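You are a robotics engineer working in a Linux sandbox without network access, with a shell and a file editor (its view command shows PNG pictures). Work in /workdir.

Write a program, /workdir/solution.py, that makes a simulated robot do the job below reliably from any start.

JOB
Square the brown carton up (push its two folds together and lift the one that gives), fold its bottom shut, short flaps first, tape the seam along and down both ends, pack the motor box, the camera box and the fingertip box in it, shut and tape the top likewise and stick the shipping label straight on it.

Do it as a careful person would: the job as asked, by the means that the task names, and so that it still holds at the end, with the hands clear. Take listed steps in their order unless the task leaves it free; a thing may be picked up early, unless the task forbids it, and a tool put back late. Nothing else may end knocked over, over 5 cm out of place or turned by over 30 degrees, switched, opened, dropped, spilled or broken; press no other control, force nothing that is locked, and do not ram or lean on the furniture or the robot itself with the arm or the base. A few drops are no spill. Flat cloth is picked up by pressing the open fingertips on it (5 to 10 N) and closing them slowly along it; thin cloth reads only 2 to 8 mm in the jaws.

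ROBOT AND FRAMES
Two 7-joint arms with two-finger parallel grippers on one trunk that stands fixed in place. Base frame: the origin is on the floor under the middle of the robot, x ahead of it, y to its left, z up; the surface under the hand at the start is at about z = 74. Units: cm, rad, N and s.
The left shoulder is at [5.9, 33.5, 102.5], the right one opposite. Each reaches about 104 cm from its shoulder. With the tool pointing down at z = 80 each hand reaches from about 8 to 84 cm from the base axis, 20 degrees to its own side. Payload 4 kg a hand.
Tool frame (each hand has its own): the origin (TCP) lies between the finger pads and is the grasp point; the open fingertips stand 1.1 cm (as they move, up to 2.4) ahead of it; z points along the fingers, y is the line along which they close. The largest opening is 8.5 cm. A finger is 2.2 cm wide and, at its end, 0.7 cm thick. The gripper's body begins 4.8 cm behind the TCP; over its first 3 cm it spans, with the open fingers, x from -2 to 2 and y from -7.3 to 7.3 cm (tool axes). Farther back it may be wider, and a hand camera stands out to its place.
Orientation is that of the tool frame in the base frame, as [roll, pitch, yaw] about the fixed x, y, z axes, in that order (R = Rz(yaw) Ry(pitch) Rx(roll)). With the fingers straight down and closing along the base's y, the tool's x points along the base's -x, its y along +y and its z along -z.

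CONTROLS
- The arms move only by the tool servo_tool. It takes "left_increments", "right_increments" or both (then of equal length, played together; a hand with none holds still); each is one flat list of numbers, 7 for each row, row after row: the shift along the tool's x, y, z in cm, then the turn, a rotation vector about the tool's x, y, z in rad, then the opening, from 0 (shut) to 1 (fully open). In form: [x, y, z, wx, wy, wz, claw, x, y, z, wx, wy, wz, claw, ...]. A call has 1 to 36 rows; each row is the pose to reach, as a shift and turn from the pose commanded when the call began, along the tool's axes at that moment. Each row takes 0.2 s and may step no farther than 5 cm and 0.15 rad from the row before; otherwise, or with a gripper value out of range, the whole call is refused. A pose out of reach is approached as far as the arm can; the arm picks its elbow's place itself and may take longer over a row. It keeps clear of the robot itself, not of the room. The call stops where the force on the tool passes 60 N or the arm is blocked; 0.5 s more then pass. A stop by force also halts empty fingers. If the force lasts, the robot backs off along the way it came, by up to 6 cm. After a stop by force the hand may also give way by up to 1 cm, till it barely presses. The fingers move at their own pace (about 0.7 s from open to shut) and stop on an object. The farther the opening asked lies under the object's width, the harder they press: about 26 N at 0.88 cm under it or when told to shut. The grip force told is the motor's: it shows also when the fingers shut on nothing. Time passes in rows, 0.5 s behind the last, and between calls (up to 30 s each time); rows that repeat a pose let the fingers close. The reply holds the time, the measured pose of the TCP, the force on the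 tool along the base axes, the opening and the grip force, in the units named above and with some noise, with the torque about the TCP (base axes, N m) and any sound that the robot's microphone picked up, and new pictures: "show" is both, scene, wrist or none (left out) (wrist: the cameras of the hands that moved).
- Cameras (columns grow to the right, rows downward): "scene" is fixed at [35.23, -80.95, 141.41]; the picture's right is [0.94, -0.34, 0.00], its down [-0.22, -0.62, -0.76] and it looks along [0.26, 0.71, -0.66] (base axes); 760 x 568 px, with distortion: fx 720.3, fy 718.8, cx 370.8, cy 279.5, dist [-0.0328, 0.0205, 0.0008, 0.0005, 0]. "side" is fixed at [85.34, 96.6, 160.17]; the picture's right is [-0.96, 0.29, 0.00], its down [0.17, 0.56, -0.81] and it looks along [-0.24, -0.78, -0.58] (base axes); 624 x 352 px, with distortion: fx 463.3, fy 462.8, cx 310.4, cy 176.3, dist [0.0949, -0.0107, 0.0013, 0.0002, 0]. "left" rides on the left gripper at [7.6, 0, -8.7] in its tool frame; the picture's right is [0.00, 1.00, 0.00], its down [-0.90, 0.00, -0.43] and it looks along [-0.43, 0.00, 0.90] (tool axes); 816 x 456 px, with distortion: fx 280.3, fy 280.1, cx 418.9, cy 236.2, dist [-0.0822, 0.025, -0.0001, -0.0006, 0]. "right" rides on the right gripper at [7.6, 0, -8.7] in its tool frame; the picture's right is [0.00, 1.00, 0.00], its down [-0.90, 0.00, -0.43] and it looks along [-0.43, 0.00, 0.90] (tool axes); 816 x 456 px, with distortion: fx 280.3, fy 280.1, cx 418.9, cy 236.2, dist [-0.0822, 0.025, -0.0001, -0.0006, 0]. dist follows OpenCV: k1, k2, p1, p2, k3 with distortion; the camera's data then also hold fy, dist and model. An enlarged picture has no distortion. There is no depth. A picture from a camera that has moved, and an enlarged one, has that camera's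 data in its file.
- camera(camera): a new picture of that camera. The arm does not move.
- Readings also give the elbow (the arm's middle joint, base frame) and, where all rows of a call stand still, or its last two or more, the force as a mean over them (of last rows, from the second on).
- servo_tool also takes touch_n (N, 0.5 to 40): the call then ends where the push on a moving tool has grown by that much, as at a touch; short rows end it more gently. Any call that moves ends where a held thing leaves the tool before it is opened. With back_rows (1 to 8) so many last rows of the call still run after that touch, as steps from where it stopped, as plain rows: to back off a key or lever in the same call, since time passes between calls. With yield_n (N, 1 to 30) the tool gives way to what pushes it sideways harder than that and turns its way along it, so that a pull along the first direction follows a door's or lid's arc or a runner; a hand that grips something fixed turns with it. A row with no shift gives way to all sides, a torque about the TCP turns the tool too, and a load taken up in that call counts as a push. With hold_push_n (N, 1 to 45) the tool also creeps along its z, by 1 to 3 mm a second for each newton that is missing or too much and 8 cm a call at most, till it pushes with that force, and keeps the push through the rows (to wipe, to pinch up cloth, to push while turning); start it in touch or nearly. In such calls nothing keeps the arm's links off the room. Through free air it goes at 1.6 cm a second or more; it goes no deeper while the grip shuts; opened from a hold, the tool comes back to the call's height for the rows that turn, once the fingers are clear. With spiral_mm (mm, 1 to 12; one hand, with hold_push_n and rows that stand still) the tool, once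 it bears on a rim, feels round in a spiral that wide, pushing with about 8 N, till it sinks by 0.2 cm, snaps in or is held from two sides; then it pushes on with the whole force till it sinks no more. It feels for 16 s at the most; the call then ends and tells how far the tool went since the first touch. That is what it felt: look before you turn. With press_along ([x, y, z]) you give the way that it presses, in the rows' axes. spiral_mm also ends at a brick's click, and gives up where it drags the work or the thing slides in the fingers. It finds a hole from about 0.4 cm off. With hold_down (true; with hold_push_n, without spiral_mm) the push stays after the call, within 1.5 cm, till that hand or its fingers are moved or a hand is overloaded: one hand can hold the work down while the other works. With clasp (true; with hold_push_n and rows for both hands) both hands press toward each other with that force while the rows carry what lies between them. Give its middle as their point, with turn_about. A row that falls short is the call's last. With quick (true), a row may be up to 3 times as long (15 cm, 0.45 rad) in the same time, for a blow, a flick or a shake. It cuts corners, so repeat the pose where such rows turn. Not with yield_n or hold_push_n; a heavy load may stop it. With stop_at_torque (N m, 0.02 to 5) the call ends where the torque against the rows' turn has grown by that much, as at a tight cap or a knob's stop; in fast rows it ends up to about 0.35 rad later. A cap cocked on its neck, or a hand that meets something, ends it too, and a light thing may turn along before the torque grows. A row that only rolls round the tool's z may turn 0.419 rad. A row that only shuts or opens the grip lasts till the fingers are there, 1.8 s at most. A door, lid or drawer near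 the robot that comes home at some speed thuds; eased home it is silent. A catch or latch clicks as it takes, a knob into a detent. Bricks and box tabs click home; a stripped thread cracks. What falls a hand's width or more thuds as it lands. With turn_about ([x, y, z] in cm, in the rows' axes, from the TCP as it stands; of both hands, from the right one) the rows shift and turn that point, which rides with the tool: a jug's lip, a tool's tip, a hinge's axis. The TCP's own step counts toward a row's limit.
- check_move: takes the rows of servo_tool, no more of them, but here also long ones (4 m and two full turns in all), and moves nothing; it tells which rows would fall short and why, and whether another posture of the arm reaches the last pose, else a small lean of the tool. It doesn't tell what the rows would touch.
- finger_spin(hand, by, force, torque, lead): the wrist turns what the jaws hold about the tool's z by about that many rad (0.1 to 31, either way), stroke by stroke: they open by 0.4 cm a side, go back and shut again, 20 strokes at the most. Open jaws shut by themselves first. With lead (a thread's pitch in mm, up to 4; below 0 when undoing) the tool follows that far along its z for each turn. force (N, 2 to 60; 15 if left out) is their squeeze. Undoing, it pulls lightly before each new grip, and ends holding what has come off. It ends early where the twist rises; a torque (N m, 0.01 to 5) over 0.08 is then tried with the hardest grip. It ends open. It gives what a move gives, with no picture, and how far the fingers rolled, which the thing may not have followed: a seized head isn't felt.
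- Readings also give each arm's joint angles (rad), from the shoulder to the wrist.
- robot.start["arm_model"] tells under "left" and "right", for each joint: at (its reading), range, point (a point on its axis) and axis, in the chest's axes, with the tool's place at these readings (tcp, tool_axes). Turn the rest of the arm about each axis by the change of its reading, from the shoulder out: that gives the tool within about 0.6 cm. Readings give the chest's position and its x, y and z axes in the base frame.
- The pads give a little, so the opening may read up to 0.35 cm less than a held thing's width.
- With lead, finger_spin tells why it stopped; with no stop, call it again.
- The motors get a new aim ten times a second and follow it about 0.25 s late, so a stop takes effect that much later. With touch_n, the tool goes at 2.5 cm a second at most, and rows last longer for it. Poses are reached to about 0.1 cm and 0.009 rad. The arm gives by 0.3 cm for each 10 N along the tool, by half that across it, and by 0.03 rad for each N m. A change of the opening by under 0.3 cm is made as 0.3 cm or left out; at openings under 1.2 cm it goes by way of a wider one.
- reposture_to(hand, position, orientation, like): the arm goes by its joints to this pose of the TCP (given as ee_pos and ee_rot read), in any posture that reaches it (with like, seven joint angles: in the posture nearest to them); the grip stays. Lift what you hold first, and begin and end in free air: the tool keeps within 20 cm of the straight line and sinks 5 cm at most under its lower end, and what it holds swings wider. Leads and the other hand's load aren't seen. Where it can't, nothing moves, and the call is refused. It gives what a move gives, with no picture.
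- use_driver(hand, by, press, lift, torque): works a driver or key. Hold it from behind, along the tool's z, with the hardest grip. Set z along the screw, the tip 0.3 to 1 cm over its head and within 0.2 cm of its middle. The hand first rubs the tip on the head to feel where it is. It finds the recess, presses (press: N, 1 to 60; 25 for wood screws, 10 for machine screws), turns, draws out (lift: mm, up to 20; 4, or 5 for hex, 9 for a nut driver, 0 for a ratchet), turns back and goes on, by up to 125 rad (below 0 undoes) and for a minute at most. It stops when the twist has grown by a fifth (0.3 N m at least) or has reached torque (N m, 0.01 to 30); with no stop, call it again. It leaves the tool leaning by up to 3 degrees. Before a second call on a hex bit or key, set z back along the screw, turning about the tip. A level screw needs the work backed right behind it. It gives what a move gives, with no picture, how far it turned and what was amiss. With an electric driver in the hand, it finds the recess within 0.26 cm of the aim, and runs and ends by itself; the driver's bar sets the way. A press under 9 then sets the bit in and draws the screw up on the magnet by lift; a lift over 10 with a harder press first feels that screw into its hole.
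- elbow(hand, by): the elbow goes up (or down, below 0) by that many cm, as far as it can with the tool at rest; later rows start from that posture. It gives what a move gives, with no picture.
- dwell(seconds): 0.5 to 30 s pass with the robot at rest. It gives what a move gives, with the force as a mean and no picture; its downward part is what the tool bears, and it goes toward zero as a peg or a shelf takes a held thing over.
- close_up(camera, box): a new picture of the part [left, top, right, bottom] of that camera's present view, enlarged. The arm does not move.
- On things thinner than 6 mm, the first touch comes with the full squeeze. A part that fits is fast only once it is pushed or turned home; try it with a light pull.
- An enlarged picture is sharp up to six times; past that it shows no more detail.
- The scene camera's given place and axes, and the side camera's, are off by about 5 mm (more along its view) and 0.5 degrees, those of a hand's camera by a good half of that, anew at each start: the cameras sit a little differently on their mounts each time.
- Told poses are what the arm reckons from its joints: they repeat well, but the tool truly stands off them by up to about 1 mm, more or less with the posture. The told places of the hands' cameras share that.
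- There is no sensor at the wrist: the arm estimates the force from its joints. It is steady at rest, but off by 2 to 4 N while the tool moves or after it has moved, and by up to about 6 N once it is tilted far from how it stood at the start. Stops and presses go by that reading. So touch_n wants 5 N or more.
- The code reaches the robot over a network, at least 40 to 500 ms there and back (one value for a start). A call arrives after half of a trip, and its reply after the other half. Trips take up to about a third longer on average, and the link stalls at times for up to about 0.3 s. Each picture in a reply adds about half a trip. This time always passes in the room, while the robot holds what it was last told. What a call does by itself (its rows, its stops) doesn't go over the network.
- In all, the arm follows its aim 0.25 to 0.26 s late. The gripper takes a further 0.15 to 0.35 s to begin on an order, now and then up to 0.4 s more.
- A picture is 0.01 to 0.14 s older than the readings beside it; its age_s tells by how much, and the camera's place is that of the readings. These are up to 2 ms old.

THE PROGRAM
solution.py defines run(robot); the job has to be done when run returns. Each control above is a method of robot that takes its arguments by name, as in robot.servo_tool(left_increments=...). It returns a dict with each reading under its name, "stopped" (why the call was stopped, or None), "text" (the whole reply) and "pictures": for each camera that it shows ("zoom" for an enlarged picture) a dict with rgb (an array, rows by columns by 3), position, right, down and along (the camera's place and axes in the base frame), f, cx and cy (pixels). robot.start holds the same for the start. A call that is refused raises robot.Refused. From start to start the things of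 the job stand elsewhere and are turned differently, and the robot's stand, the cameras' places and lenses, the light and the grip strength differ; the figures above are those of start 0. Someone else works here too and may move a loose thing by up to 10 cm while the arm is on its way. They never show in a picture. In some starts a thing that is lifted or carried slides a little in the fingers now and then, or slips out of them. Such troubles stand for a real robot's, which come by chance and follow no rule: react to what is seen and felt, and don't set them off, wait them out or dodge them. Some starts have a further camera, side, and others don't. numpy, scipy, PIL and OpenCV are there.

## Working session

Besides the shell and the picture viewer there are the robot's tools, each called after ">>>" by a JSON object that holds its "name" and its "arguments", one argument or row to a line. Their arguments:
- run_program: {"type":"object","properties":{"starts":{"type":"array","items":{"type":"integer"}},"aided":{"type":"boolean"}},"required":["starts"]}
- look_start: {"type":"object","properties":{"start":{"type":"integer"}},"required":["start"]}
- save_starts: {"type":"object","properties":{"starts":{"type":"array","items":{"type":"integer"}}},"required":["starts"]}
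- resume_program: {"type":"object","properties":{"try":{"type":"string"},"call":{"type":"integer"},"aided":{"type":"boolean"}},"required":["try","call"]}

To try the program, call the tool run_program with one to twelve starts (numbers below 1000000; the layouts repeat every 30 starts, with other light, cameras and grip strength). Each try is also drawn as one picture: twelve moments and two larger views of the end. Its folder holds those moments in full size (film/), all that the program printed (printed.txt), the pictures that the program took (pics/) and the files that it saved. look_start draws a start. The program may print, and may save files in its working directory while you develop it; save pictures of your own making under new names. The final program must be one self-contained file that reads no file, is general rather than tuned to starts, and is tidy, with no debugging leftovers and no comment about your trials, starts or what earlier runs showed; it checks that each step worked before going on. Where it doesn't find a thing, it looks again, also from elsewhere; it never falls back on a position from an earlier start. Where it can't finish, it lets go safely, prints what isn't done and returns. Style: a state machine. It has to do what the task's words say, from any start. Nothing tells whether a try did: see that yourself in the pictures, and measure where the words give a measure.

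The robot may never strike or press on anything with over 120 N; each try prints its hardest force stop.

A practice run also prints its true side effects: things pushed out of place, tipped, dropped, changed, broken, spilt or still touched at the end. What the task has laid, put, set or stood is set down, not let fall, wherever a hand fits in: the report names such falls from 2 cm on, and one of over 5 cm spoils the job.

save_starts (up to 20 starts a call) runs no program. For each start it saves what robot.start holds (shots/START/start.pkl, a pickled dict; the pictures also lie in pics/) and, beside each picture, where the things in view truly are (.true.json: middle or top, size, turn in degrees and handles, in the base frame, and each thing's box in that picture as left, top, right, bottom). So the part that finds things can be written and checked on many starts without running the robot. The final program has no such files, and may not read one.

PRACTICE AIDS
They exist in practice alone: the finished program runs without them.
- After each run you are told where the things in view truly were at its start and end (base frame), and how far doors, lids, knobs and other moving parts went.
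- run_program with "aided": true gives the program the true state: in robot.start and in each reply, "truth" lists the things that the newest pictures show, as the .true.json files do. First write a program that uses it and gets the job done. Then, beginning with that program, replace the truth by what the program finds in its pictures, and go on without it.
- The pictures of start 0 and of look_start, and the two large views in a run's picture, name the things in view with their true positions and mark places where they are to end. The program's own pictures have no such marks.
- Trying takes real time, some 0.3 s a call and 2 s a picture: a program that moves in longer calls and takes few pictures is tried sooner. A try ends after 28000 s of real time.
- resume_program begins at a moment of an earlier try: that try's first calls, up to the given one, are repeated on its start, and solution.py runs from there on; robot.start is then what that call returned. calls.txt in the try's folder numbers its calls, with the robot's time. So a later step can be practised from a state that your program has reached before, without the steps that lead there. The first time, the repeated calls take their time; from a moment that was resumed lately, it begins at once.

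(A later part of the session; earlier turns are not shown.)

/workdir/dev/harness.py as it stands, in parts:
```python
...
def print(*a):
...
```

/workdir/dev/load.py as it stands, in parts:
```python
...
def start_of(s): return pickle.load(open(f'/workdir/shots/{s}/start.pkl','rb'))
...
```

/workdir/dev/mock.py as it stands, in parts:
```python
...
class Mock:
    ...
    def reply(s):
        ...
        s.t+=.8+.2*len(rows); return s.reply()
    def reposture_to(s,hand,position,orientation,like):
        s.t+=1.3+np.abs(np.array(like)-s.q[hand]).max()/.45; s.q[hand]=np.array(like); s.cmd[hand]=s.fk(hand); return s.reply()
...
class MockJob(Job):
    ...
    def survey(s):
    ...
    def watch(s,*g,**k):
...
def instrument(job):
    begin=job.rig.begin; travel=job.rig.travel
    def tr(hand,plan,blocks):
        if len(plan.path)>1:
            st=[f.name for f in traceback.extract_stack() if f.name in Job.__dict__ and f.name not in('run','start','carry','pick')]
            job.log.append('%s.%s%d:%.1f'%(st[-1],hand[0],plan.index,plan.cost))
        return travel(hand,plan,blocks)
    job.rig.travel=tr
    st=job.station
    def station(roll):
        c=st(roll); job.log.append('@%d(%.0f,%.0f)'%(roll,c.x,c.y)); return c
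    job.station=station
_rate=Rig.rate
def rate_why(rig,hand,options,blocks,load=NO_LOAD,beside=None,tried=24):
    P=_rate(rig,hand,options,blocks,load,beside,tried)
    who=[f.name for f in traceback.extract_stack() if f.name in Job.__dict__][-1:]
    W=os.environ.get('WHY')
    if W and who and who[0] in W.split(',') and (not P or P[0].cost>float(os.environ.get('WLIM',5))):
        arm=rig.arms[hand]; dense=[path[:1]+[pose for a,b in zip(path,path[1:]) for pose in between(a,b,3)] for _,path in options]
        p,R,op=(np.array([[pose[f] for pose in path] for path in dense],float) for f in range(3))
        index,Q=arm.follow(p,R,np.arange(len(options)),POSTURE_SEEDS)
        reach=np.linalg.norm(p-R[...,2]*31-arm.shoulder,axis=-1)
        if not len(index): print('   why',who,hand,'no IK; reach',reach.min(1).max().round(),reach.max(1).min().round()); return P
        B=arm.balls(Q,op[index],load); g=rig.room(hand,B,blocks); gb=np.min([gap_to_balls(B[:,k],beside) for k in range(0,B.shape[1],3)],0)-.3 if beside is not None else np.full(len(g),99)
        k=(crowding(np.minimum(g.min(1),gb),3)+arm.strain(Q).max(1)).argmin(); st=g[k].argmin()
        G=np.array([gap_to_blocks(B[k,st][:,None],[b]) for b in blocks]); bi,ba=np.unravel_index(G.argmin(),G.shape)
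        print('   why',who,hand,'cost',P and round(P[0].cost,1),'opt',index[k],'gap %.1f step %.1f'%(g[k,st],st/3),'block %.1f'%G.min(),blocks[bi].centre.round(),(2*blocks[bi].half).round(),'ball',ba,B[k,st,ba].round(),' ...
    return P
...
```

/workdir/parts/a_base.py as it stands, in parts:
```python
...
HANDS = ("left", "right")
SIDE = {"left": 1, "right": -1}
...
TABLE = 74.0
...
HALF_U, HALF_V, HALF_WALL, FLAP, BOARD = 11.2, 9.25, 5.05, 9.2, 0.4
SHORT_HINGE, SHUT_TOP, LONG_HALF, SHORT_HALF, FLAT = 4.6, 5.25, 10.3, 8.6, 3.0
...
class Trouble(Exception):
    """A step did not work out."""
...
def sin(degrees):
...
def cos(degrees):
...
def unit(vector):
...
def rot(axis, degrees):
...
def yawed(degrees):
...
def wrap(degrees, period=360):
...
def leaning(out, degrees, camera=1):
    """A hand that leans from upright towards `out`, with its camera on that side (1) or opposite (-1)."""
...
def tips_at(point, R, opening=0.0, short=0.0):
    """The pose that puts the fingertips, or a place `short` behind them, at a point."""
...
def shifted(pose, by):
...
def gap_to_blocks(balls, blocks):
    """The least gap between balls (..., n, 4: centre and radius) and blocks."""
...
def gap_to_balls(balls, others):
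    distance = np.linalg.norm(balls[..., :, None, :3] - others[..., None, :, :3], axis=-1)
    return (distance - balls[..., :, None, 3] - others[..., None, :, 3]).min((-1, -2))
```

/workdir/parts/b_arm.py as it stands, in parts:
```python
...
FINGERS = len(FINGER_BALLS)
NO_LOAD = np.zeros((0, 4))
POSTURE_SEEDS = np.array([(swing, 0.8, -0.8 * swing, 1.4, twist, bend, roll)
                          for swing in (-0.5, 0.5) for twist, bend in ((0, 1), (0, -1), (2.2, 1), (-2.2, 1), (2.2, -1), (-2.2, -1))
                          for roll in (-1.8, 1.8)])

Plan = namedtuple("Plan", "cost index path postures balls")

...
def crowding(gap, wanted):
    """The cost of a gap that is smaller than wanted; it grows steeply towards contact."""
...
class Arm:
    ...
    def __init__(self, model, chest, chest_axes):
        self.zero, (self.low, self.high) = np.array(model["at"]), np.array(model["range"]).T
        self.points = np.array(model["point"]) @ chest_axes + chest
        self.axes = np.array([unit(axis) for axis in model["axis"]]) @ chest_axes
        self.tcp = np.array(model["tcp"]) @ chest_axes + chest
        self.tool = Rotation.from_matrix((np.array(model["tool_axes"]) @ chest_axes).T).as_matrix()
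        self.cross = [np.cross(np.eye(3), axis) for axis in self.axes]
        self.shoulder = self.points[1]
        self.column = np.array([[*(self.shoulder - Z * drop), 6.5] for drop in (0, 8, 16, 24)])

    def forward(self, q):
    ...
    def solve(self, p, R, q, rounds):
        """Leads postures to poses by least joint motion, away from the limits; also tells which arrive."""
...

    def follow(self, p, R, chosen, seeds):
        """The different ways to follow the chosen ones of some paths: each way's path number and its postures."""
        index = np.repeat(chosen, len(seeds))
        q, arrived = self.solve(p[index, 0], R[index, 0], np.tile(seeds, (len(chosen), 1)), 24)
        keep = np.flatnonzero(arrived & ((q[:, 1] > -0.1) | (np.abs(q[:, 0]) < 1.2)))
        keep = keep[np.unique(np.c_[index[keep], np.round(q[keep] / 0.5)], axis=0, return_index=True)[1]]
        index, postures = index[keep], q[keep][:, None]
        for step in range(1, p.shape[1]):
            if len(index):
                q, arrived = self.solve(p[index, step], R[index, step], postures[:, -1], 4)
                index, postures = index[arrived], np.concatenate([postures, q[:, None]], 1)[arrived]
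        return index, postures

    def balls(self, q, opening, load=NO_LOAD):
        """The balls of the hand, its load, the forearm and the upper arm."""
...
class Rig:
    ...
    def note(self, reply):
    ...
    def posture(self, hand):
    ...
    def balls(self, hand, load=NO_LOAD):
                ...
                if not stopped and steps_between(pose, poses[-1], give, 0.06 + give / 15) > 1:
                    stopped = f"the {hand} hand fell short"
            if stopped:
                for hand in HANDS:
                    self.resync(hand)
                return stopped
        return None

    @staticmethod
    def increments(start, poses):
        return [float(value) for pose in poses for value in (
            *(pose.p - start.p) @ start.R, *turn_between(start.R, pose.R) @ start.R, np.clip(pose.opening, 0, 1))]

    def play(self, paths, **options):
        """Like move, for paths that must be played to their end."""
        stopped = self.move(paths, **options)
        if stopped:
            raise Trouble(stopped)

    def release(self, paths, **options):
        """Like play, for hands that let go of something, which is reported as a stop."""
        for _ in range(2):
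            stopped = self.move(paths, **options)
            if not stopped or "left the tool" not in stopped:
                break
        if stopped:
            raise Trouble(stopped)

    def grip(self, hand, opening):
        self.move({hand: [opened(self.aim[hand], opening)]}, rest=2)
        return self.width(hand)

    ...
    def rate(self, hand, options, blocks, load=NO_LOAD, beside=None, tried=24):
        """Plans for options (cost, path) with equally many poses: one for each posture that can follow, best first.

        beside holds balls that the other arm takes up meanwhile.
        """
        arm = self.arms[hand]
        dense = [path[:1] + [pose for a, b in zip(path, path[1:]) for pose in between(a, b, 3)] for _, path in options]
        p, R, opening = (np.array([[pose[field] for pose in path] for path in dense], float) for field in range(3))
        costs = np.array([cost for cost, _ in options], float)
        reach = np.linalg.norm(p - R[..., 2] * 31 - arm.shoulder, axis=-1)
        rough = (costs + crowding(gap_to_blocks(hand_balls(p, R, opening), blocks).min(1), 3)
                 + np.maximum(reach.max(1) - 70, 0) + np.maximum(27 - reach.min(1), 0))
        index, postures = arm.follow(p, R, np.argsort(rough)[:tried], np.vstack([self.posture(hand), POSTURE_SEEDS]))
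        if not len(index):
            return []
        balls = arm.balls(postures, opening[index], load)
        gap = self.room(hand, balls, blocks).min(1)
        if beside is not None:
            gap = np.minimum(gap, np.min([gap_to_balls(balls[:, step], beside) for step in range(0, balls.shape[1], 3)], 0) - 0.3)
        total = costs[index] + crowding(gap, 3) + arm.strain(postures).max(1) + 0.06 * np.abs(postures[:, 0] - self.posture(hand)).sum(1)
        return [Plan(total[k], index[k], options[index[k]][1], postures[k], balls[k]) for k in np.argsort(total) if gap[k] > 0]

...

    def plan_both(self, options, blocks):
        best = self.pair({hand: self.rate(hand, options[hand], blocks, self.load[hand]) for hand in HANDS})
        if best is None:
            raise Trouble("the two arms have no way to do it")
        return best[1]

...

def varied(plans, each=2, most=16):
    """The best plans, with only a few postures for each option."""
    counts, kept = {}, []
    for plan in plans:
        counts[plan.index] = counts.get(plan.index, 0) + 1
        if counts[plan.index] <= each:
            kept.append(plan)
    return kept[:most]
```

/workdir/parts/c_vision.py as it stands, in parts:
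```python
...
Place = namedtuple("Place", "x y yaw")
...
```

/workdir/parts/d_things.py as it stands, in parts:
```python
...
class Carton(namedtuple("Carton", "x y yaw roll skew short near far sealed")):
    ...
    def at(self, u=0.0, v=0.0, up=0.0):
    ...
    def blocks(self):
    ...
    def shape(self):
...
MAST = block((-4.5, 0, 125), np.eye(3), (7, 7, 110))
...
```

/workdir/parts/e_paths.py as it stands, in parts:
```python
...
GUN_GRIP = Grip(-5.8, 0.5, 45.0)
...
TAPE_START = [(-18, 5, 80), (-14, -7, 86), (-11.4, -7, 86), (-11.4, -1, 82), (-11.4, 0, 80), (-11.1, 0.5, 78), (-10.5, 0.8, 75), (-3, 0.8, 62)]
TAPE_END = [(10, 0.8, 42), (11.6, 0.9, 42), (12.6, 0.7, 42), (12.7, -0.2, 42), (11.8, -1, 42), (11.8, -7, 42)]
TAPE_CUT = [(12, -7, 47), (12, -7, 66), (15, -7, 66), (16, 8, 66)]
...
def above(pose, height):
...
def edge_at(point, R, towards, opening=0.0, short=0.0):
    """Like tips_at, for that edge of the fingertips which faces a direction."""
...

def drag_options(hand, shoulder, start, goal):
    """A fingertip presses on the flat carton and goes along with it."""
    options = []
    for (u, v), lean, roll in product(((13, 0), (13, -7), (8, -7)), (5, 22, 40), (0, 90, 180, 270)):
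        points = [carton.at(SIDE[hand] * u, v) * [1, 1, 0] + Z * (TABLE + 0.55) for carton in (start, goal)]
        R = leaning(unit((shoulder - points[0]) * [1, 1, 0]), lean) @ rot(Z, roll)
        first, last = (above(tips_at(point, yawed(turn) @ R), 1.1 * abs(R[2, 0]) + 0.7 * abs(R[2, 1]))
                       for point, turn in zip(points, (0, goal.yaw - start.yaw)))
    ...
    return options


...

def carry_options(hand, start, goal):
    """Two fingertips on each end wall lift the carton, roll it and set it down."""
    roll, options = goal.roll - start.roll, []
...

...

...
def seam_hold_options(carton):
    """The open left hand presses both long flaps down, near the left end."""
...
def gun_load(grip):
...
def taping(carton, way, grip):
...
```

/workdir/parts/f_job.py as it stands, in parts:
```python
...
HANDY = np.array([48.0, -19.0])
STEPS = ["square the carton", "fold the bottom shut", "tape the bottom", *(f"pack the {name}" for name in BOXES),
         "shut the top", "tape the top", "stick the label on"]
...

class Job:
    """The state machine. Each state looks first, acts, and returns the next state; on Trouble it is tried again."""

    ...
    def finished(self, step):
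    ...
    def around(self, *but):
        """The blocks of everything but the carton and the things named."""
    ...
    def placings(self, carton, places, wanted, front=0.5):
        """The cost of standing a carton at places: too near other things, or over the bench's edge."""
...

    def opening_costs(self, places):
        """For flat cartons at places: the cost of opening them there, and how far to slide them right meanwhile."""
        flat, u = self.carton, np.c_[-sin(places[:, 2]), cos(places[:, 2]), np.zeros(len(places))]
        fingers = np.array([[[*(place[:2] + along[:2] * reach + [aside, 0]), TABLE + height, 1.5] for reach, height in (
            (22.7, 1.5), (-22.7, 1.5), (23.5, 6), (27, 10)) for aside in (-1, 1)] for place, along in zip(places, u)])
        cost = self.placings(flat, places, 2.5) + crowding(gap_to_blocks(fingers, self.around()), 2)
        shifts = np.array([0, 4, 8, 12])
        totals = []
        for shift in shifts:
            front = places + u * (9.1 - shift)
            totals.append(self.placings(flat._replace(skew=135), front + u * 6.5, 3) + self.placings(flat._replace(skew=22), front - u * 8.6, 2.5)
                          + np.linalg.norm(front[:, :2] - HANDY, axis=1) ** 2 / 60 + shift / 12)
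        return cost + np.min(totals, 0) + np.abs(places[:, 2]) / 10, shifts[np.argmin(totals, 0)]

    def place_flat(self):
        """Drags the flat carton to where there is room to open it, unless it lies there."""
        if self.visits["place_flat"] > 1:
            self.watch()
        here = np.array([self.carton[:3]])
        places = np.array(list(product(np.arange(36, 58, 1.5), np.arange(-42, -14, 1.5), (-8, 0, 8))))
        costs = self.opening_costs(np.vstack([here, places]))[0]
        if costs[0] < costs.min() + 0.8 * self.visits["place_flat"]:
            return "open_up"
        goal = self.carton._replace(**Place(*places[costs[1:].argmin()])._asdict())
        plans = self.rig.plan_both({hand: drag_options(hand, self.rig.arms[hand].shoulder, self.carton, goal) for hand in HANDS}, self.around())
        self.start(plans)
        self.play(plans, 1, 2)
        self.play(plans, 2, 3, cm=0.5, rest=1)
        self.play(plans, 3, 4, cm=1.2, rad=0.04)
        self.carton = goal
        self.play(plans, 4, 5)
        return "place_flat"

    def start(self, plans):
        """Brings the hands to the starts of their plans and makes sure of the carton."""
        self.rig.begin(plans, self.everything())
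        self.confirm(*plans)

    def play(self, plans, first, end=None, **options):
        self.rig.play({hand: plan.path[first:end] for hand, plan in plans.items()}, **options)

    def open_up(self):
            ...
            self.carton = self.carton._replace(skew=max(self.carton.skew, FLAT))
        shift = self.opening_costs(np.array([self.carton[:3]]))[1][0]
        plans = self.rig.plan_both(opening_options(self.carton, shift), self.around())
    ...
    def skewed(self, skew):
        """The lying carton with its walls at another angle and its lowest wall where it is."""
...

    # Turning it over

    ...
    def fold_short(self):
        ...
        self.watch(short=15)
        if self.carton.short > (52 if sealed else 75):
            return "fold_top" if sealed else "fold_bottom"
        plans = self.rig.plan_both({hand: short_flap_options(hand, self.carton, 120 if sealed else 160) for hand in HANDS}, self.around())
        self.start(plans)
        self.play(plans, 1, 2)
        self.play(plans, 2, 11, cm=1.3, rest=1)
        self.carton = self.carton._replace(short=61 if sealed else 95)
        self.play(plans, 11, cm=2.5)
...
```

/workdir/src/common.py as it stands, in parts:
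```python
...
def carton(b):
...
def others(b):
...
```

```bash
cd /workdir && cat > tmp/d4.py <<'EOF'
exec(open('/workdir/dev/mock.py').read().split("if __name__")[0])
np.set_printoptions(linewidth=200,suppress=True,precision=3)
for s in (17,3):
  m=Mock(start_of(s))
  for h in HANDS:
    tcp,tool,points,axes=m.arms[h].forward(np.zeros((1,7))); print(h,tcp,tool.ravel()); print(points[0].ravel(),axes[0].ravel())
EOF
python3 tmp/d4.py
```

```text
left [[  5.999  32.886 206.953]] [-1.  0.  0. -0. -1.  0.  0.  0.  1.]
[  5.987  33.022  89.65    5.989  33.563 102.49    5.983  34.202 123.529   5.99   33.566 144.57    5.995  32.928 165.413   5.997  32.906 176.003   5.996  32.889 192.753] [ 0.  0. -1. -0.  1.  0.  0. -0.  1. -0.  1. -0.  0.  0.  1. -0.  1. -0.  0.  0.  1.]
right [[  6.01  -32.838 206.955]] [-1.  0. -0. -0. -1.  0. -0.  0.  1.]
[  6.013 -32.978  89.65    6.012 -33.52  102.49    6.012 -34.155 123.53    6.014 -33.513 144.568   6.019 -32.876 165.411   6.02  -32.867 176.005   6.015 -32.841 192.745] [ 0.     0.     1.    -0.     1.     0.    -0.    -0.    -1.    -0.     1.    -0.     0.    -0.    -1.    -0.001  1.    -0.     0.    -0.    -1.   ]
left [[  5.985  32.865 206.94 ]] [-1.  0.  0. -0. -1.  0.  0.  0.  1.]
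[  5.987  32.992  89.64    5.987  33.533 102.48    5.99   34.172 123.517   5.989  33.531 144.55    5.982  32.891 165.399   5.983  32.874 175.99    5.983  32.862 192.74 ] [ 0.  0. -1. -0.  1.  0.  0.  0.  1. -0.  1. -0.  0.  0.  1. -0.  1. -0.  0.  0.  1.]
right [[  6.021 -32.864 206.946]] [-1.  0. -0. -0. -1.  0. -0.  0.  1.]
[  6.013 -33.008  89.64    6.01  -33.544 102.48    6.013 -34.178 123.521   6.013 -33.542 144.559   6.014 -32.904 165.403   6.019 -32.882 175.996   6.017 -32.865 192.736] [ 0.  0.  1. -0.  1.  0.  0. -0. -1. -0.  1. -0. -0. -0. -1. -0.  1. -0.  0. -0. -1.]
```

```bash
cd /workdir && python3 - <<'EOF'
s=open('parts/b_arm.py').read()
a=s.index("POSTURE_SEEDS ="); b=s.index("Plan = namedtuple")
s=s[:a]+"SWIVELS = np.arange(-80, 81, 20)\n\n"+s[b:]
s=s.replace('''        self.column = np.array(''','''        _, (self.upright,), (points,), (axes,) = self.forward(np.zeros((1, 7)))
        self.signs, self.lengths = np.sign(axes[:, 1] + axes[:, 2]), np.diff(points[[1, 3, 5], 2])
        self.column = np.array(''')
a=s.index("    def follow(self"); b=s.index("        for step in range(1, p.shape[1]):\n            if len(index):")
s=s[:a]+'''    def guesses(self, p, R):
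        """Rough postures (poses, 4 * swivels, 7) for poses, with the elbow swung by each of SWIVELS from straight up."""
        upper, lower = self.lengths
        span = (p - R[:, :, 2] * WRIST - self.shoulder)[:, None]
        length = np.linalg.norm(span, axis=-1, keepdims=True)
        along = span / length
        aside = np.cross(along, Z) / np.maximum(np.linalg.norm(along[..., :2], axis=-1, keepdims=True), 1e-6)
        out = np.cross(aside, along) * cos(SWIVELS)[:, None] + aside * sin(SWIVELS)[:, None]
        rise = np.arccos(np.clip((upper ** 2 + length ** 2 - lower ** 2) / (2 * upper * length), -1, 1))
        bend = np.arccos(np.clip((length ** 2 - upper ** 2 - lower ** 2) / (2 * upper * lower), -1, 1))

        def link(angle):
            x, z = along * np.sin(angle) - out * np.cos(angle), along * np.cos(angle) + out * np.sin(angle)
            return np.stack([x, np.cross(z, x), z], -1)

        def both_ways(M):
            angles = np.stack([np.arctan2(M[..., 1, 2], M[..., 0, 2]), np.arccos(np.clip(M[..., 2, 2], -1, 1)),
                               np.arctan2(M[..., 2, 1], -M[..., 2, 0])], -1)
            return angles, wrap(angles * [1, -1, 1] + [np.pi, 0, np.pi], 2 * np.pi)

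        wrists = both_ways(np.swapaxes(link(rise - bend), -1, -2) @ (R @ self.upright.T)[:, None])
        return np.concatenate([np.concatenate([shoulder, bend + 0 * out[..., :1], wrist], -1)
                               for shoulder in both_ways(link(rise)) for wrist in wrists], 1) * self.signs

    def follow(self, p, R, chosen, present):
        """The different ways to follow the chosen ones of some paths: each way's path number and its postures."""
        q = self.guesses(p[chosen, 0], R[chosen, 0])
        index, q = np.repeat(chosen, q.shape[1]), q.reshape(-1, 7)
        keep = ((q > self.low) & (q < self.high)).all(1) & (np.abs(q[:, 0]) < 1.9) & (q[:, 1] > -0.8)
        index, q = np.r_[index[keep], chosen], np.vstack([q[keep], self.solve(p[chosen, 0], R[chosen, 0], np.tile(present, (len(chosen), 1)), 12)[0]])
        q, arrived = self.solve(p[index, 0], R[index, 0], q, 4)
        index, postures = index[arrived], q[arrived][:, None]
'''+s[b:]
s=s.replace("np.argsort(rough)[:tried], np.vstack([self.posture(hand), POSTURE_SEEDS]))","np.argsort(rough)[:tried], self.posture(hand))")
s=s.replace("R[..., 2] * 31 - arm.shoulder","R[..., 2] * WRIST - arm.shoulder")
s=s.replace("NO_LOAD = np.zeros((0, 4))","WRIST = 31.0\nNO_LOAD = np.zeros((0, 4))")
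a=s.index("    @staticmethod\n    def pair"); b=s.index("    def plan_both")
s=s[:a]+'''    @staticmethod
    def pair(plans):
        """The cost of the best two plans that keep the arms apart when they are played together, and these plans."""
        best = None
        for right in varied(plans["right"]):
            lefts = [left for left in plans["left"][:150] if best is None or left.cost + right.cost < best[0]]
            if lefts:
                steps = np.s_[::-2]
                gaps = gap_to_balls(np.array([left.balls[steps] for left in lefts], np.float32), right.balls[steps].astype(np.float32)).min(1)
                costs = [left.cost for left in lefts] + crowding(gaps - 1, 4) + right.cost + np.where(gaps > 0.3, 0, np.inf)
                if costs.min() < (np.inf if best is None else best[0]):
                    best = costs.min(), {"left": lefts[costs.argmin()], "right": right}
        return best

'''+s[b:]
s=s.replace("def varied(plans, each=2, most=16):","def varied(plans, each=4, most=12):")
open('parts/b_arm.py','w').write(s)
s=open('parts/a_base.py').read()
s=s.replace('''    distance = np.linalg.norm(balls[..., :, None, :3] - others[..., None, :, :3], axis=-1)
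    return (distance - balls[..., :, None, 3] - others[..., None, :, 3]).min((-1, -2))''','''    a, b = balls[..., :3], others[..., :3]
    squares = (a ** 2).sum(-1)[..., :, None] + (b ** 2).sum(-1)[..., None, :] - 2 * a @ np.swapaxes(b, -1, -2)
    return ((np.sqrt(np.maximum(squares, 0)) - others[..., None, :, 3]).min(-1) - balls[..., 3]).min(-1)''')
open('parts/a_base.py','w').write(s)
s=open('dev/mock.py').read()
s=s.replace("np.arange(len(options)),POSTURE_SEEDS)","np.arange(len(options)),rig.posture(hand))")
open('dev/mock.py','w').write(s)
EOF
cat > tmp/d4.py <<'EOF'
exec(open('/workdir/dev/mock.py').read().split("if __name__")[0])
np.set_printoptions(linewidth=200,suppress=True,precision=2)
m=Mock(start_of(17))
for h in HANDS:
    a=m.arms[h]; p=np.array([[50,-10,90.]]); R=leaning(unit([-1,1,0]),30)[None]
    q=a.guesses(p,R)[0]; t,T,P,_=a.forward(q); print(a.signs,np.abs(t-p).max(),np.abs(T-R).max(),P[:9,3].round())
    i,Q=a.follow(p[None],R[None],np.array([0]),m.q[h]); print(len(Q))
EOF
python3 tmp/d4.py; time OMP_NUM_THREADS=1 STOP=turn WHY=open_up,square,place_flat WLIM=3 LIM=0 python3 dev/mock.py 1 24 2>&1 | grep -v "^Not done\|sim \|^ *$" | sed 's/Not done.*//'
```

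```text
[-1.  1.  1.  1.  1.  1.  1.] 2.356125154481262 0.0006869102492612633 [[ 45.  32. 117.]
 [ 41.  32. 125.]
 [ 36.  29. 132.]
 [ 29.  24. 136.]
 [ 23.  17. 138.]
 [ 17.  10. 136.]
 [ 12.   3. 131.]
 [ 10.  -3. 124.]
 [ 10.  -7. 116.]]
17
[ 1.  1. -1.  1. -1.  1. -1.] 2.2866628909943305 0.0007745634242989352 [[ 10.   7. 116.]
 [ 10.   3. 124.]
 [ 13.  -3. 131.]
 [ 17.  -9. 135.]
 [ 23. -16. 137.]
 [ 29. -22. 136.]
 [ 36. -27. 132.]
 [ 41. -30. 125.]
 [ 45. -31. 117.]]
19
== 1    pair ['square'] gap -5.0 step 10.0 opts 0 0 costs 3.3 1.3 balls 41 41 [ 15.  -2. 124.   5.]
square: the arms have no way to square the carton
   place_flat.l3:0.3 place_flat.r0:0.5 open_up.l1:1.4 open_up.r0:1.4
== 24 
   place_flat.l3:0.3 place_flat.r0:0.3 open_up.l0:1.0 open_up.r0:1.7 square.l12:9.5 square.r0:1.1
real	0m22.484s
user	0m21.687s
sys	0m0.421s
```

```bash
cd /workdir && python3 - <<'EOF'
s=open('parts/e_paths.py').read()
a=s.index("def drag_options"); b=s.index("def carry_options")
s=s[:a]+'''def resting_on(point, R):
    """The pose that puts the lowest edge of the shut fingertips at the level of a point, above it."""
    return above(tips_at(point, R), 1.1 * abs(R[2, 0]) + 0.7 * abs(R[2, 1]))


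def on_bench(point, height):
    return np.array([point[0], point[1], TABLE + height])


def drag_options(hand, shoulder, start, goal):
    """A fingertip presses on the flat carton and goes along with it."""
    options = []
    for (u, v), lean, roll in product(((13, 0), (13, -7), (8, -7)), (5, 22, 40), (0, 90, 180, 270)):
        points = [on_bench(carton.at(SIDE[hand] * u, v), 0.55) for carton in (start, goal)]
        R = leaning(unit((shoulder - points[0]) * [1, 1, 0]), lean) @ rot(Z, roll)
        first, last = (resting_on(point, yawed(turn) @ R) for point, turn in zip(points, (0, goal.yaw - start.yaw)))
        options.append((lean / 30 + (13 - u - v) / 12, [above(first, 12), above(first, 1.5), first, last, above(last, 12)]))
    return options


def right_fold(carton, skew, press, v=0.0, most=35, lower=0.0):
    """The right fingertip behind the upper right corner of the lying carton, with the walls at that angle."""
    hinge, push = on_bench(carton.at(9.1 * cos(carton.skew) - 11, v), 0.65), 0.45 * skew
    point = hinge + carton.u * (press * cos(push) - 18.2 * cos(skew)) + Z * (18.2 * sin(skew) - 0.6 * press * sin(push) - lower)
    return edge_at(point, leaning(carton.u, np.interp(skew, [2, 90], [6, most]), -1), carton.u, short=1.0)


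def opening_options(hand, carton, shift):
    """The left fingertip stops the left fold while the right one pushes the right fold in and lifts it.

    Both hands go `shift` to the right with the open carton.
    """
    stages = [(2, 0), (3, 1.4), (6, 1.4), (15, 1.3), (30, 0.7), (45, 0.5), (60, 0.5), (75, 0.5), (92, 0.5), (70, 0.3), (50, 0.3), (32, -0.3), (24, -1.2)]
    u, options = carton.u, []
    slides = [-u * shift * share for share in (0, 0, 0, 0, 0, 0.3, 0.7, 1, 1, 1, 1, 1, 1)]

    def left_fold(skew, press, v, camera, tilt):
        lean = np.interp(skew, [15, 60], [6, 30 if camera > 0 else 45])
        R = rot(u, np.interp(skew, [15, 45], [0, -tilt])) @ leaning(u, lean, camera)
        return edge_at(on_bench(carton.at(20.1 - press, v), 0.2 + 2.2 * (sin(lean) - sin(6)) + 0.7 * abs(R[2, 1])), R, -u)

    for v, camera, tilt in product((0, -2, 2, -3.6, 3.6), *(((1, -1), (0, 22)) if hand == "left" else ((-1,), (0,)))):
        if hand == "left":
            outside, path = left_fold(0, -1.5, v, camera, 0), [left_fold(*stage, v, camera, tilt) for stage in stages]
        else:
            outside, path = edge_at(on_bench(carton.at(-21.6, v), 0.3), leaning(u, 6, -1), u), [right_fold(carton, *stage, v) for stage in stages]
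        path = [shifted(pose, slide) for pose, slide in zip(path, slides)]
        options.append((abs(v) / 4 + tilt / 40, [above(outside, 14), above(outside, 1.8), outside, *path, above(path[-1], 14)]))
    return options


def overbend_options(hand, carton):
    """The left fingertip pins the lowest bottom flap while the right one folds the walls far past square."""
    options = []
    if hand == "right":
        for v, most in product((0, -2.5), (35, 22, 10)):
            clear = right_fold(carton, carton.skew, -1.8, v, most, 0.5)
            path = [right_fold(carton, skew, 0.1, v, most, 0.5) for skew in np.linspace(carton.skew, 133.5, 8)]
            back = [right_fold(carton, skew, -0.5, v, most, 0.5) for skew in (110, 80)]
            options.append((abs(v) / 4 + (35 - most) / 15, [above(clear, 10), clear, clear, *path, *back, *[above(back[-1], 10)] * 2]))
        return options
    for u, turn, lean in product((-2, 2), (20, 0, 35, -15), (44, 52, 60)):
        out = yawed(-turn) @ -carton.v
        pin = resting_on(on_bench(carton.at(9.1 * cos(carton.skew) + u, -13.4), BOARD - 0.95), leaning(out, lean))
        ready, away = shifted(pin, out * 2.5 + Z * 2.8), shifted(pin, out * 7 + Z * 14)
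        options.append((abs(turn - 20) / 40 + (u + 2) / 8 + (lean - 44) / 16, [away, ready, *[pin] * 11, ready, away]))
    return options


'''+s[b:]
open('parts/e_paths.py','w').write(s)

s=open('parts/f_job.py').read()
a=s.index("    def opening_costs"); b=s.index("    def start(self, plans)")
s=s[:a]+'''    def opening_costs(self, places):
        """Rough costs (places, SHIFTS) of opening the flat carton at places and sliding it right meanwhile."""
        flat, u = self.carton, np.c_[-sin(places[:, 2]), cos(places[:, 2]), np.zeros(len(places))]

        def finger_gaps(reach, heights):
            balls = [[[*on_bench(place + along * reach + [aside, 0, 0], height), 1.3] for height in heights]
                     for aside in (-3, 0, 3) for place, along in zip(places, u)]
            return gap_to_blocks(np.array(balls), self.around()).reshape(3, -1).max(0)

        cost = self.placings(flat, places, 2) + crowding(finger_gaps(22.7, (1.5, 4)), 2) + crowding(finger_gaps(-22.7, (1.5, 4)), 2)
        totals = []
        for shift in SHIFTS:
            front = places + u * (9.1 - shift)
            totals.append(self.placings(flat._replace(skew=135), front + u * 6.5, 2.5) + self.placings(flat._replace(skew=22), front - u * 8.6, 2.5)
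                          + crowding(finger_gaps(-21.5 - shift, (7.5,)), 2) + np.linalg.norm(front[:, :2] - HANDY, axis=1) ** 2 / 100 + shift / 12)
        return (cost + np.abs(places[:, 2]) / 10)[:, None] + np.transpose(totals)

    def opening_plans(self, flat, shift):
        """The cost of opening and squaring a flat carton, and the plans to open it; None if there is no way."""
        opening = self.rig.pair({hand: self.rig.rate(hand, opening_options(hand, flat, shift), self.around(), tried=5) for hand in HANDS})
        squaring = opening and self.squaring_plans(opened_up(flat, shift))
        return squaring and (opening[0] + squaring[0], opening[1])

    def best_opening(self, places, tries, good):
        """The best of the likeliest ways to open the carton at one of some places: (cost, flat carton, shift, plans)."""
        costs, ways = self.opening_costs(places), []
        for _ in range(tries):
            row, column = np.unravel_index(costs.argmin(), costs.shape)
            flat = self.carton._replace(**Place(*places[row])._asdict())
            way = self.opening_plans(flat, SHIFTS[column])
            if way:
                ways.append((way[0] + costs[row, column], flat, SHIFTS[column], way[1]))
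                if way[0] < good:
                    break
            costs[np.linalg.norm((places - places[row]) * [1, 1, 0.1], axis=1) < 2, column] += 3
        return min(ways, key=lambda way: way[0], default=(np.inf, None, None, None))

    def place_flat(self):
        """Drags the flat carton to where there is room to open it, unless it lies there."""
        if self.visits["place_flat"] > 1:
            self.watch()
        here = self.best_opening(np.array([self.carton[:3]]), 2, 7)[0]
        if here < 9 + 2 * self.visits["place_flat"]:
            return "open_up"
        places = np.array(list(product(np.arange(self.bench.front + 15, self.bench.front + 23, 1.2), np.arange(-44, -12, 1.2), (-6, 0, 6))))
        cost, goal, _, _ = self.best_opening(places, 6, 8)
        if goal is None and here == np.inf:
            raise Trouble("there is no room to open the carton")
        if here < cost + 1.5 * self.visits["place_flat"]:
            return "open_up"
        plans = self.rig.plan_both({hand: drag_options(hand, self.rig.arms[hand].shoulder, self.carton, goal) for hand in HANDS}, self.around())
        self.start(plans)
        self.play(plans, 1, 2)
        self.play(plans, 2, 3, cm=0.5, rest=1)
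        self.play(plans, 3, 4, cm=1.2, rad=0.04)
        self.carton = goal
        self.play(plans, 4, 5)
        return "place_flat"

'''+s[b:]
a=s.index("        shift = self.opening_costs(np.array"); b=s.index("    # Turning it over")
s=s[:a]+'''        _, _, shift, plans = self.best_opening(np.array([self.carton[:3]]), 3, 7)
        if plans is None:
            return "place_flat"
        self.start(plans)
        self.play(plans, 1, 2, cm=3)
        self.play(plans, 2, 7, cm=0.5, rad=0.05)
        self.play(plans, 7, 12, cm=1.2, rad=0.06, rest=5)
        self.play(plans, 12, 16, cm=1.2, rad=0.06)
        self.carton = opened_up(self.carton, shift)
        self.play(plans, 16)
        return "square"

    def squaring_plans(self, carton):
        swept = [solid for skew in np.linspace(carton.skew, 135, 4) for solid in skewed(carton, skew).blocks()[5:8]]
        return self.rig.pair({"left": self.rig.rate("left", overbend_options("left", carton), self.around() + swept, tried=12),
                              "right": self.rig.rate("right", overbend_options("right", carton), self.around())})

    def square(self):
        """Folds the walls far past square and holds them there, since they spring back, until they rest square."""
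        self.watch(skew=12)
        if self.carton.skew < 16:
            return "open_up"
        if self.carton.skew > 86:
            self.finished("square the carton")
            return "turn"
        best = self.squaring_plans(self.carton)
        if best is None:
            raise Trouble("the arms have no way to square the carton")
        plans = best[1]
        self.start(plans)
        self.play(plans, 1, 2, cm=2.5)
        self.play(plans, 2, 3, cm=0.6, rest=1)
        self.play(plans, 3, 11, cm=1.2)
        self.rig.wait(5)
        self.play(plans, 11, 13, cm=1.5)
        self.carton = skewed(self.carton, 90)
        self.play(plans, 13, cm=3)
        return "square"

'''+s[b:]
s=s.replace('''class Job:
''','''def skewed(carton, skew):
    """The lying carton with its walls at another angle and its lowest wall where it is."""
    x, y, _ = carton.at(HALF_V * (cos(carton.skew) - cos(skew)))
    return carton._replace(x=x, y=y, skew=skew)


def opened_up(flat, shift):
    x, y, _ = flat.at(-shift)
    return skewed(flat._replace(x=x, y=y), 28)


class Job:
''')
s=s.replace("STEPS = [","SHIFTS = (0, 3, 6, 9)\nSTEPS = [")
# short flaps
s=s.replace("if self.carton.short > (52 if sealed else 75):","if self.carton.short > (52 if sealed else 88):")
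s=s.replace("120 if sealed else 160) for hand","120 if sealed else 163) for hand")
s=s.replace('''        self.play(plans, 2, 11, cm=1.3, rest=1)
        self.carton = self.carton._replace(short=61''','''        self.play(plans, 2, 11, cm=1.3)
        self.rig.wait(3)
        self.carton = self.carton._replace(short=61''')
open('parts/f_job.py','w').write(s)
s=open('parts/b_arm.py').read()
s=s.replace('''    def grip(self, hand, opening):''','''    def wait(self, seconds):
        self.note(self.robot.dwell(seconds=seconds))

    def grip(self, hand, opening):''')
open('parts/b_arm.py','w').write(s)
s=open('dev/mock.py').read()
s=s.replace("    def reposture_to(","    def dwell(s,seconds): s.t+=seconds; return s.reply()\n    def reposture_to(")
s=s.replace("    job.station=station\n","""    job.station=station
    bo=job.best_opening
    def best_opening(p,*a):
        r=bo(p,*a); job.log.append('@o%d[%.1f %s]'%(len(p),r[0],r[1] and '%.0f,%.0f,%.0f s%d'%(*r[1][:3],r[2]))); return r
    job.best_opening=best_opening
""")
open('dev/mock.py','w').write(s)
EOF
cat > dev/mk2.sh <<'EOF'
#!/bin/bash
# dev/mk2.sh seeds... : runs the mock on two cores; env STOP WHY WLIM LIM
cd /workdir; export OMP_NUM_THREADS=1; A=(); B=(); i=0
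for s in "$@"; do if (( i++ % 2 )); then B+=($s); else A+=($s); fi; done
python3 dev/mock.py "${A[@]}" > tmp/mA.txt 2>&1 & python3 dev/mock.py "${B[@]}" > tmp/mB.txt 2>&1; wait
cat tmp/mA.txt tmp/mB.txt | sed 's/Not done: [a-z ,]*\.//; s/The carton is packed.*/OK/' | tr '\n' '~' | sed 's/~ *~/~/g; s/~   \([^wp]\)/ \1/g; s/~   p\([^a]\)/ p\1/g; s/~   pac/ pac/g' | tr '~' '\n'
EOF
chmod +x dev/mk2.sh; time STOP=turn LIM=2.5 dev/mk2.sh $(seq 0 29)
```

```text
== 0  @o1[inf None] @o567[4.6 51,-24,0 s3] @o1[4.6 51,-24,0 s3] @o1[4.6 51,-24,0 s3] sim 120 s, 36 calls, cpu 18
== 2  @o1[inf None] @o567[3.4 49,-25,0 s0] @o1[3.0 49,-25,0 s0] @o1[3.0 49,-25,0 s0] sim 121 s, 37 calls, cpu 17
== 4  @o1[inf None] @o567[8.2 41,-18,0 s3] @o1[8.2 41,-18,0 s3] @o1[8.2 41,-18,0 s3] square.l21:4.0 sim 124 s, 39 calls, cpu 25
== 6  @o1[7.6 51,-35,-6 s3] @o1[7.6 51,-35,-6 s3] sim 88 s, 27 calls, cpu 10
== 8  @o1[inf None] @o567[6.1 51,-33,0 s3] @o1[5.8 51,-33,0 s3] @o1[5.8 51,-33,0 s3] sim 118 s, 36 calls, cpu 19
== 10  @o1[5.0 42,-20,0 s6] @o1[5.0 42,-20,0 s6] sim 103 s, 30 calls, cpu 8
== 12  @o1[6.3 52,-33,7 s0] @o1[6.3 52,-33,7 s0] sim 100 s, 27 calls, cpu 10
== 14  @o1[inf None] @o567[7.4 44,-34,0 s0] @o1[7.4 44,-34,0 s0] @o1[7.4 44,-34,0 s0] sim 108 s, 36 calls, cpu 19
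== 16  @o1[inf None] @o567[6.5 43,-25,0 s0] @o1[6.4 43,-25,0 s0] @o1[6.4 43,-25,0 s0] sim 122 s, 39 calls, cpu 20
== 18  @o1[11.5 40,-20,-3 s3] @o567[7.7 41,-19,0 s3] @o1[7.6 41,-19,0 s3] @o1[7.6 41,-19,0 s3] square.l21:4.0 sim 122 s, 39 calls, cpu 21
== 20  @o1[14.0 48,-29,-2 s6] @o567[5.8 49,-33,0 s3] @o1[5.6 49,-33,0 s3] @o1[5.6 49,-33,0 s3] sim 109 s, 35 calls, cpu 19
== 22  @o1[inf None] @o567[6.2 45,-38,0 s0] @o1[5.0 45,-38,0 s0] @o1[5.0 45,-38,0 s0] sim 115 s, 37 calls, cpu 22
== 24  @o1[12.6 48,-30,-7 s6] @o567[12.0 46,-33,0 s3] @o1[12.6 48,-30,-7 s6] sim 111 s, 31 calls, cpu 42
== 26  @o1[19.5 47,-30,-2 s0] @o567[6.4 41,-31,0 s0] @o1[6.3 41,-31,0 s0] @o1[6.3 41,-31,0 s0] sim 126 s, 41 calls, cpu 22
== 28  @o1[5.2 42,-20,0 s6] @o1[5.2 42,-20,0 s6] sim 99 s, 26 calls, cpu 8
== 1  @o1[inf None] @o567[7.7 41,-32,0 s0] @o1[4.4 41,-32,0 s0] @o1[4.4 41,-32,0 s0] sim 112 s, 36 calls, cpu 19
== 3  @o1[15.3 60,-33,2 s0] @o567[5.7 49,-34,0 s0] @o1[5.4 49,-34,0 s0] @o1[5.4 49,-34,0 s0] sim 113 s, 36 calls, cpu 23
== 5  @o1[inf None] @o567[8.0 41,-34,-6 s0] @o1[7.6 41,-34,-6 s3] @o1[7.6 41,-34,-6 s3] open_up.l5:2.6 sim 120 s, 37 calls, cpu 38
== 7  @o1[inf None] @o567[4.7 54,-27,0 s3] @o1[4.6 54,-27,0 s3] @o1[4.6 54,-27,0 s3] sim 118 s, 36 calls, cpu 20
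== 9  @o1[4.9 58,-15,0 s6] @o1[4.9 58,-15,0 s6] sim 94 s, 26 calls, cpu 10
== 11  @o1[inf None] @o567[8.4 41,-34,0 s3] @o1[8.5 41,-34,0 s3] @o1[8.5 41,-34,0 s3] sim 119 s, 39 calls, cpu 22
== 13  @o1[5.1 42,-25,0 s6] @o1[5.1 42,-25,0 s6] sim 102 s, 28 calls, cpu 9
== 15  @o1[5.6 42,-25,0 s6] @o1[5.6 42,-25,0 s6] sim 96 s, 27 calls, cpu 8
== 17  @o1[3.6 48,-25,0 s6] @o1[3.6 48,-25,0 s6] sim 92 s, 26 calls, cpu 9
== 19  @o1[12.3 44,-21,10 s6] @o567[7.7 41,-24,0 s3] @o1[7.7 41,-24,0 s3] @o1[7.7 41,-24,0 s3] square.l3:3.6 sim 124 s, 41 calls, cpu 18
== 21  @o1[12.6 48,-30,0 s3] @o567[6.6 46,-36,0 s0] @o1[6.6 46,-36,0 s0] @o1[6.6 46,-36,0 s0] sim 118 s, 37 calls, cpu 23
== 23  @o1[inf None] @o567[4.7 54,-34,0 s0] @o1[4.7 54,-34,0 s0] @o1[4.7 54,-34,0 s0] sim 127 s, 38 calls, cpu 19
== 25  @o1[22.2 42,-22,1 s3] @o567[5.8 48,-25,0 s0] @o1[5.7 48,-25,0 s0] @o1[5.7 48,-25,0 s0] sim 120 s, 36 calls, cpu 17
== 27  @o1[12.7 45,-30,3 s0] @o567[5.2 41,-32,0 s0] @o1[5.0 41,-32,0 s0] @o1[5.0 41,-32,0 s0] sim 113 s, 35 calls, cpu 19
== 29  @o1[21.3 44,-29,-9 s0] @o567[4.2 48,-30,0 s0] @o1[4.1 48,-30,0 s0] @o1[4.1 48,-30,0 s0] sim 110 s, 35 calls, cpu 21
real	4m39.585s
user	8m59.203s
sys	0m4.945s
```

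```bash
cd /workdir && cat > tmp/d2.py <<'EOF'
exec(open('/workdir/dev/mock.py').read().split("if __name__")[0])
np.set_printoptions(linewidth=200,suppress=True,precision=1)
m=Mock(start_of(17)); job=MockJob(m,17,0); job.survey(); rig=job.rig
job.held['right']='gun'; blocks=[MAST]
halfway = 3 * (len(TAPE_START) - 1)
def sides(carton):
    options=[]; keys=[]
    for u,v,turn,lean,roll in product((5,0,-5),(7.2,-7.2),(-60,-30,0,30,60,90,120),(35,50,65),(0,180)):
        R = leaning(yawed(turn) @ carton.u, lean, -1) @ rot(Z, roll)
        down = above(resting_on(carton.at(u, v, SHUT_TOP), R), -0.85)
        options.append((abs(lean - 50) / 25, [above(down, 7), above(down, 0.8), down])); keys.append((u,v,turn,lean,roll))
    return options,keys
for roll in (90,-90):
  for x,y in ((40,-20),(40,-30),(46,-14),(46,-28),(52,-14),(52,-22),(52,-30)):
    c=job.carton._replace(x=x,y=y,yaw=0,roll=roll,skew=90,short=90,near=90,far=90,sealed=roll<0)
    G=rig.rate("right", [(0, taping(c, TAPE_START + TAPE_END + TAPE_CUT, GUN_GRIP))], blocks, gun_load(GUN_GRIP))
    if not G: print(roll,x,y,'no gun'); continue
    gun=G[0]; O,K=sides(c)
    S=rig.rate("left", seam_hold_options(c), blocks,beside=np.vstack(gun.balls[halfway::-6]))
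    D=rig.rate("left", O, blocks+[c._replace(x=x).blocks()[0]],beside=np.vstack(gun.balls[halfway::3]),tried=300)
    print(roll,x,y,'gun %.1f'%gun.cost,'seam',S and (S[0].index,round(S[0].cost,1)),'side',*[(K[d.index],round(float(d.cost),1)) for d in varied(D,1,3)])
EOF
OMP_NUM_THREADS=1 python3 tmp/d2.py
```

```text
90 40 -20 gun 2.1 seam (np.int64(3), np.float64(3.8)) side ((-5, 7.2, -30, 50, 0), 0.6) ((-5, 7.2, -30, 50, 180), 0.8) ((-5, 7.2, -30, 65, 0), 0.8)
90 40 -30 gun 1.9 seam (np.int64(3), np.float64(3.8)) side ((-5, 7.2, -30, 65, 0), 0.8) ((-5, 7.2, -30, 65, 180), 1.0) ((0, 7.2, -30, 50, 0), 1.2)
90 46 -14 gun 1.4 seam (np.int64(3), np.float64(3.8)) side ((5, 7.2, -30, 65, 0), 1.4) ((0, 7.2, -30, 65, 0), 1.4) ((5, 7.2, -30, 50, 0), 1.4)
90 46 -28 gun 1.4 seam (np.int64(3), np.float64(3.8)) side ((5, 7.2, -30, 50, 0), 1.2) ((5, 7.2, -30, 50, 180), 1.4) ((5, 7.2, -30, 65, 0), 1.4)
90 52 -14 gun 0.5 seam (np.int64(3), np.float64(3.8)) side ((5, 7.2, -30, 65, 180), 3.5) ((5, 7.2, -30, 65, 0), 3.7)
90 52 -22 gun 0.7 seam (np.int64(3), np.float64(3.8)) side ((5, 7.2, -30, 65, 0), 7.1) ((0, -7.2, 120, 50, 180), 11.6) ((0, -7.2, 120, 50, 0), 11.9)
90 52 -30 gun 0.8 seam (np.int64(3), np.float64(3.8)) side
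-90 40 -20 no gun
-90 40 -30 no gun
-90 46 -14 gun 5.1 seam (np.int64(3), np.float64(3.7)) side
-90 46 -28 gun 7.1 seam (np.int64(3), np.float64(3.8)) side ((5, 7.2, -30, 50, 0), 4.5) ((5, 7.2, -30, 50, 180), 4.7) ((0, 7.2, -30, 50, 0), 4.8)
-90 52 -14 gun 1.8 seam (np.int64(3), np.float64(3.8)) side
-90 52 -22 gun 1.8 seam (np.int64(3), np.float64(3.8)) side ((0, -7.2, 60, 65, 180), 2.5) ((5, -7.2, 60, 65, 180), 8.6)
-90 52 -30 gun 1.5 seam (np.int64(3), np.float64(3.8)) side ((0, -7.2, 60, 65, 180), 2.4) ((5, -7.2, 60, 65, 180), 8.6)
```

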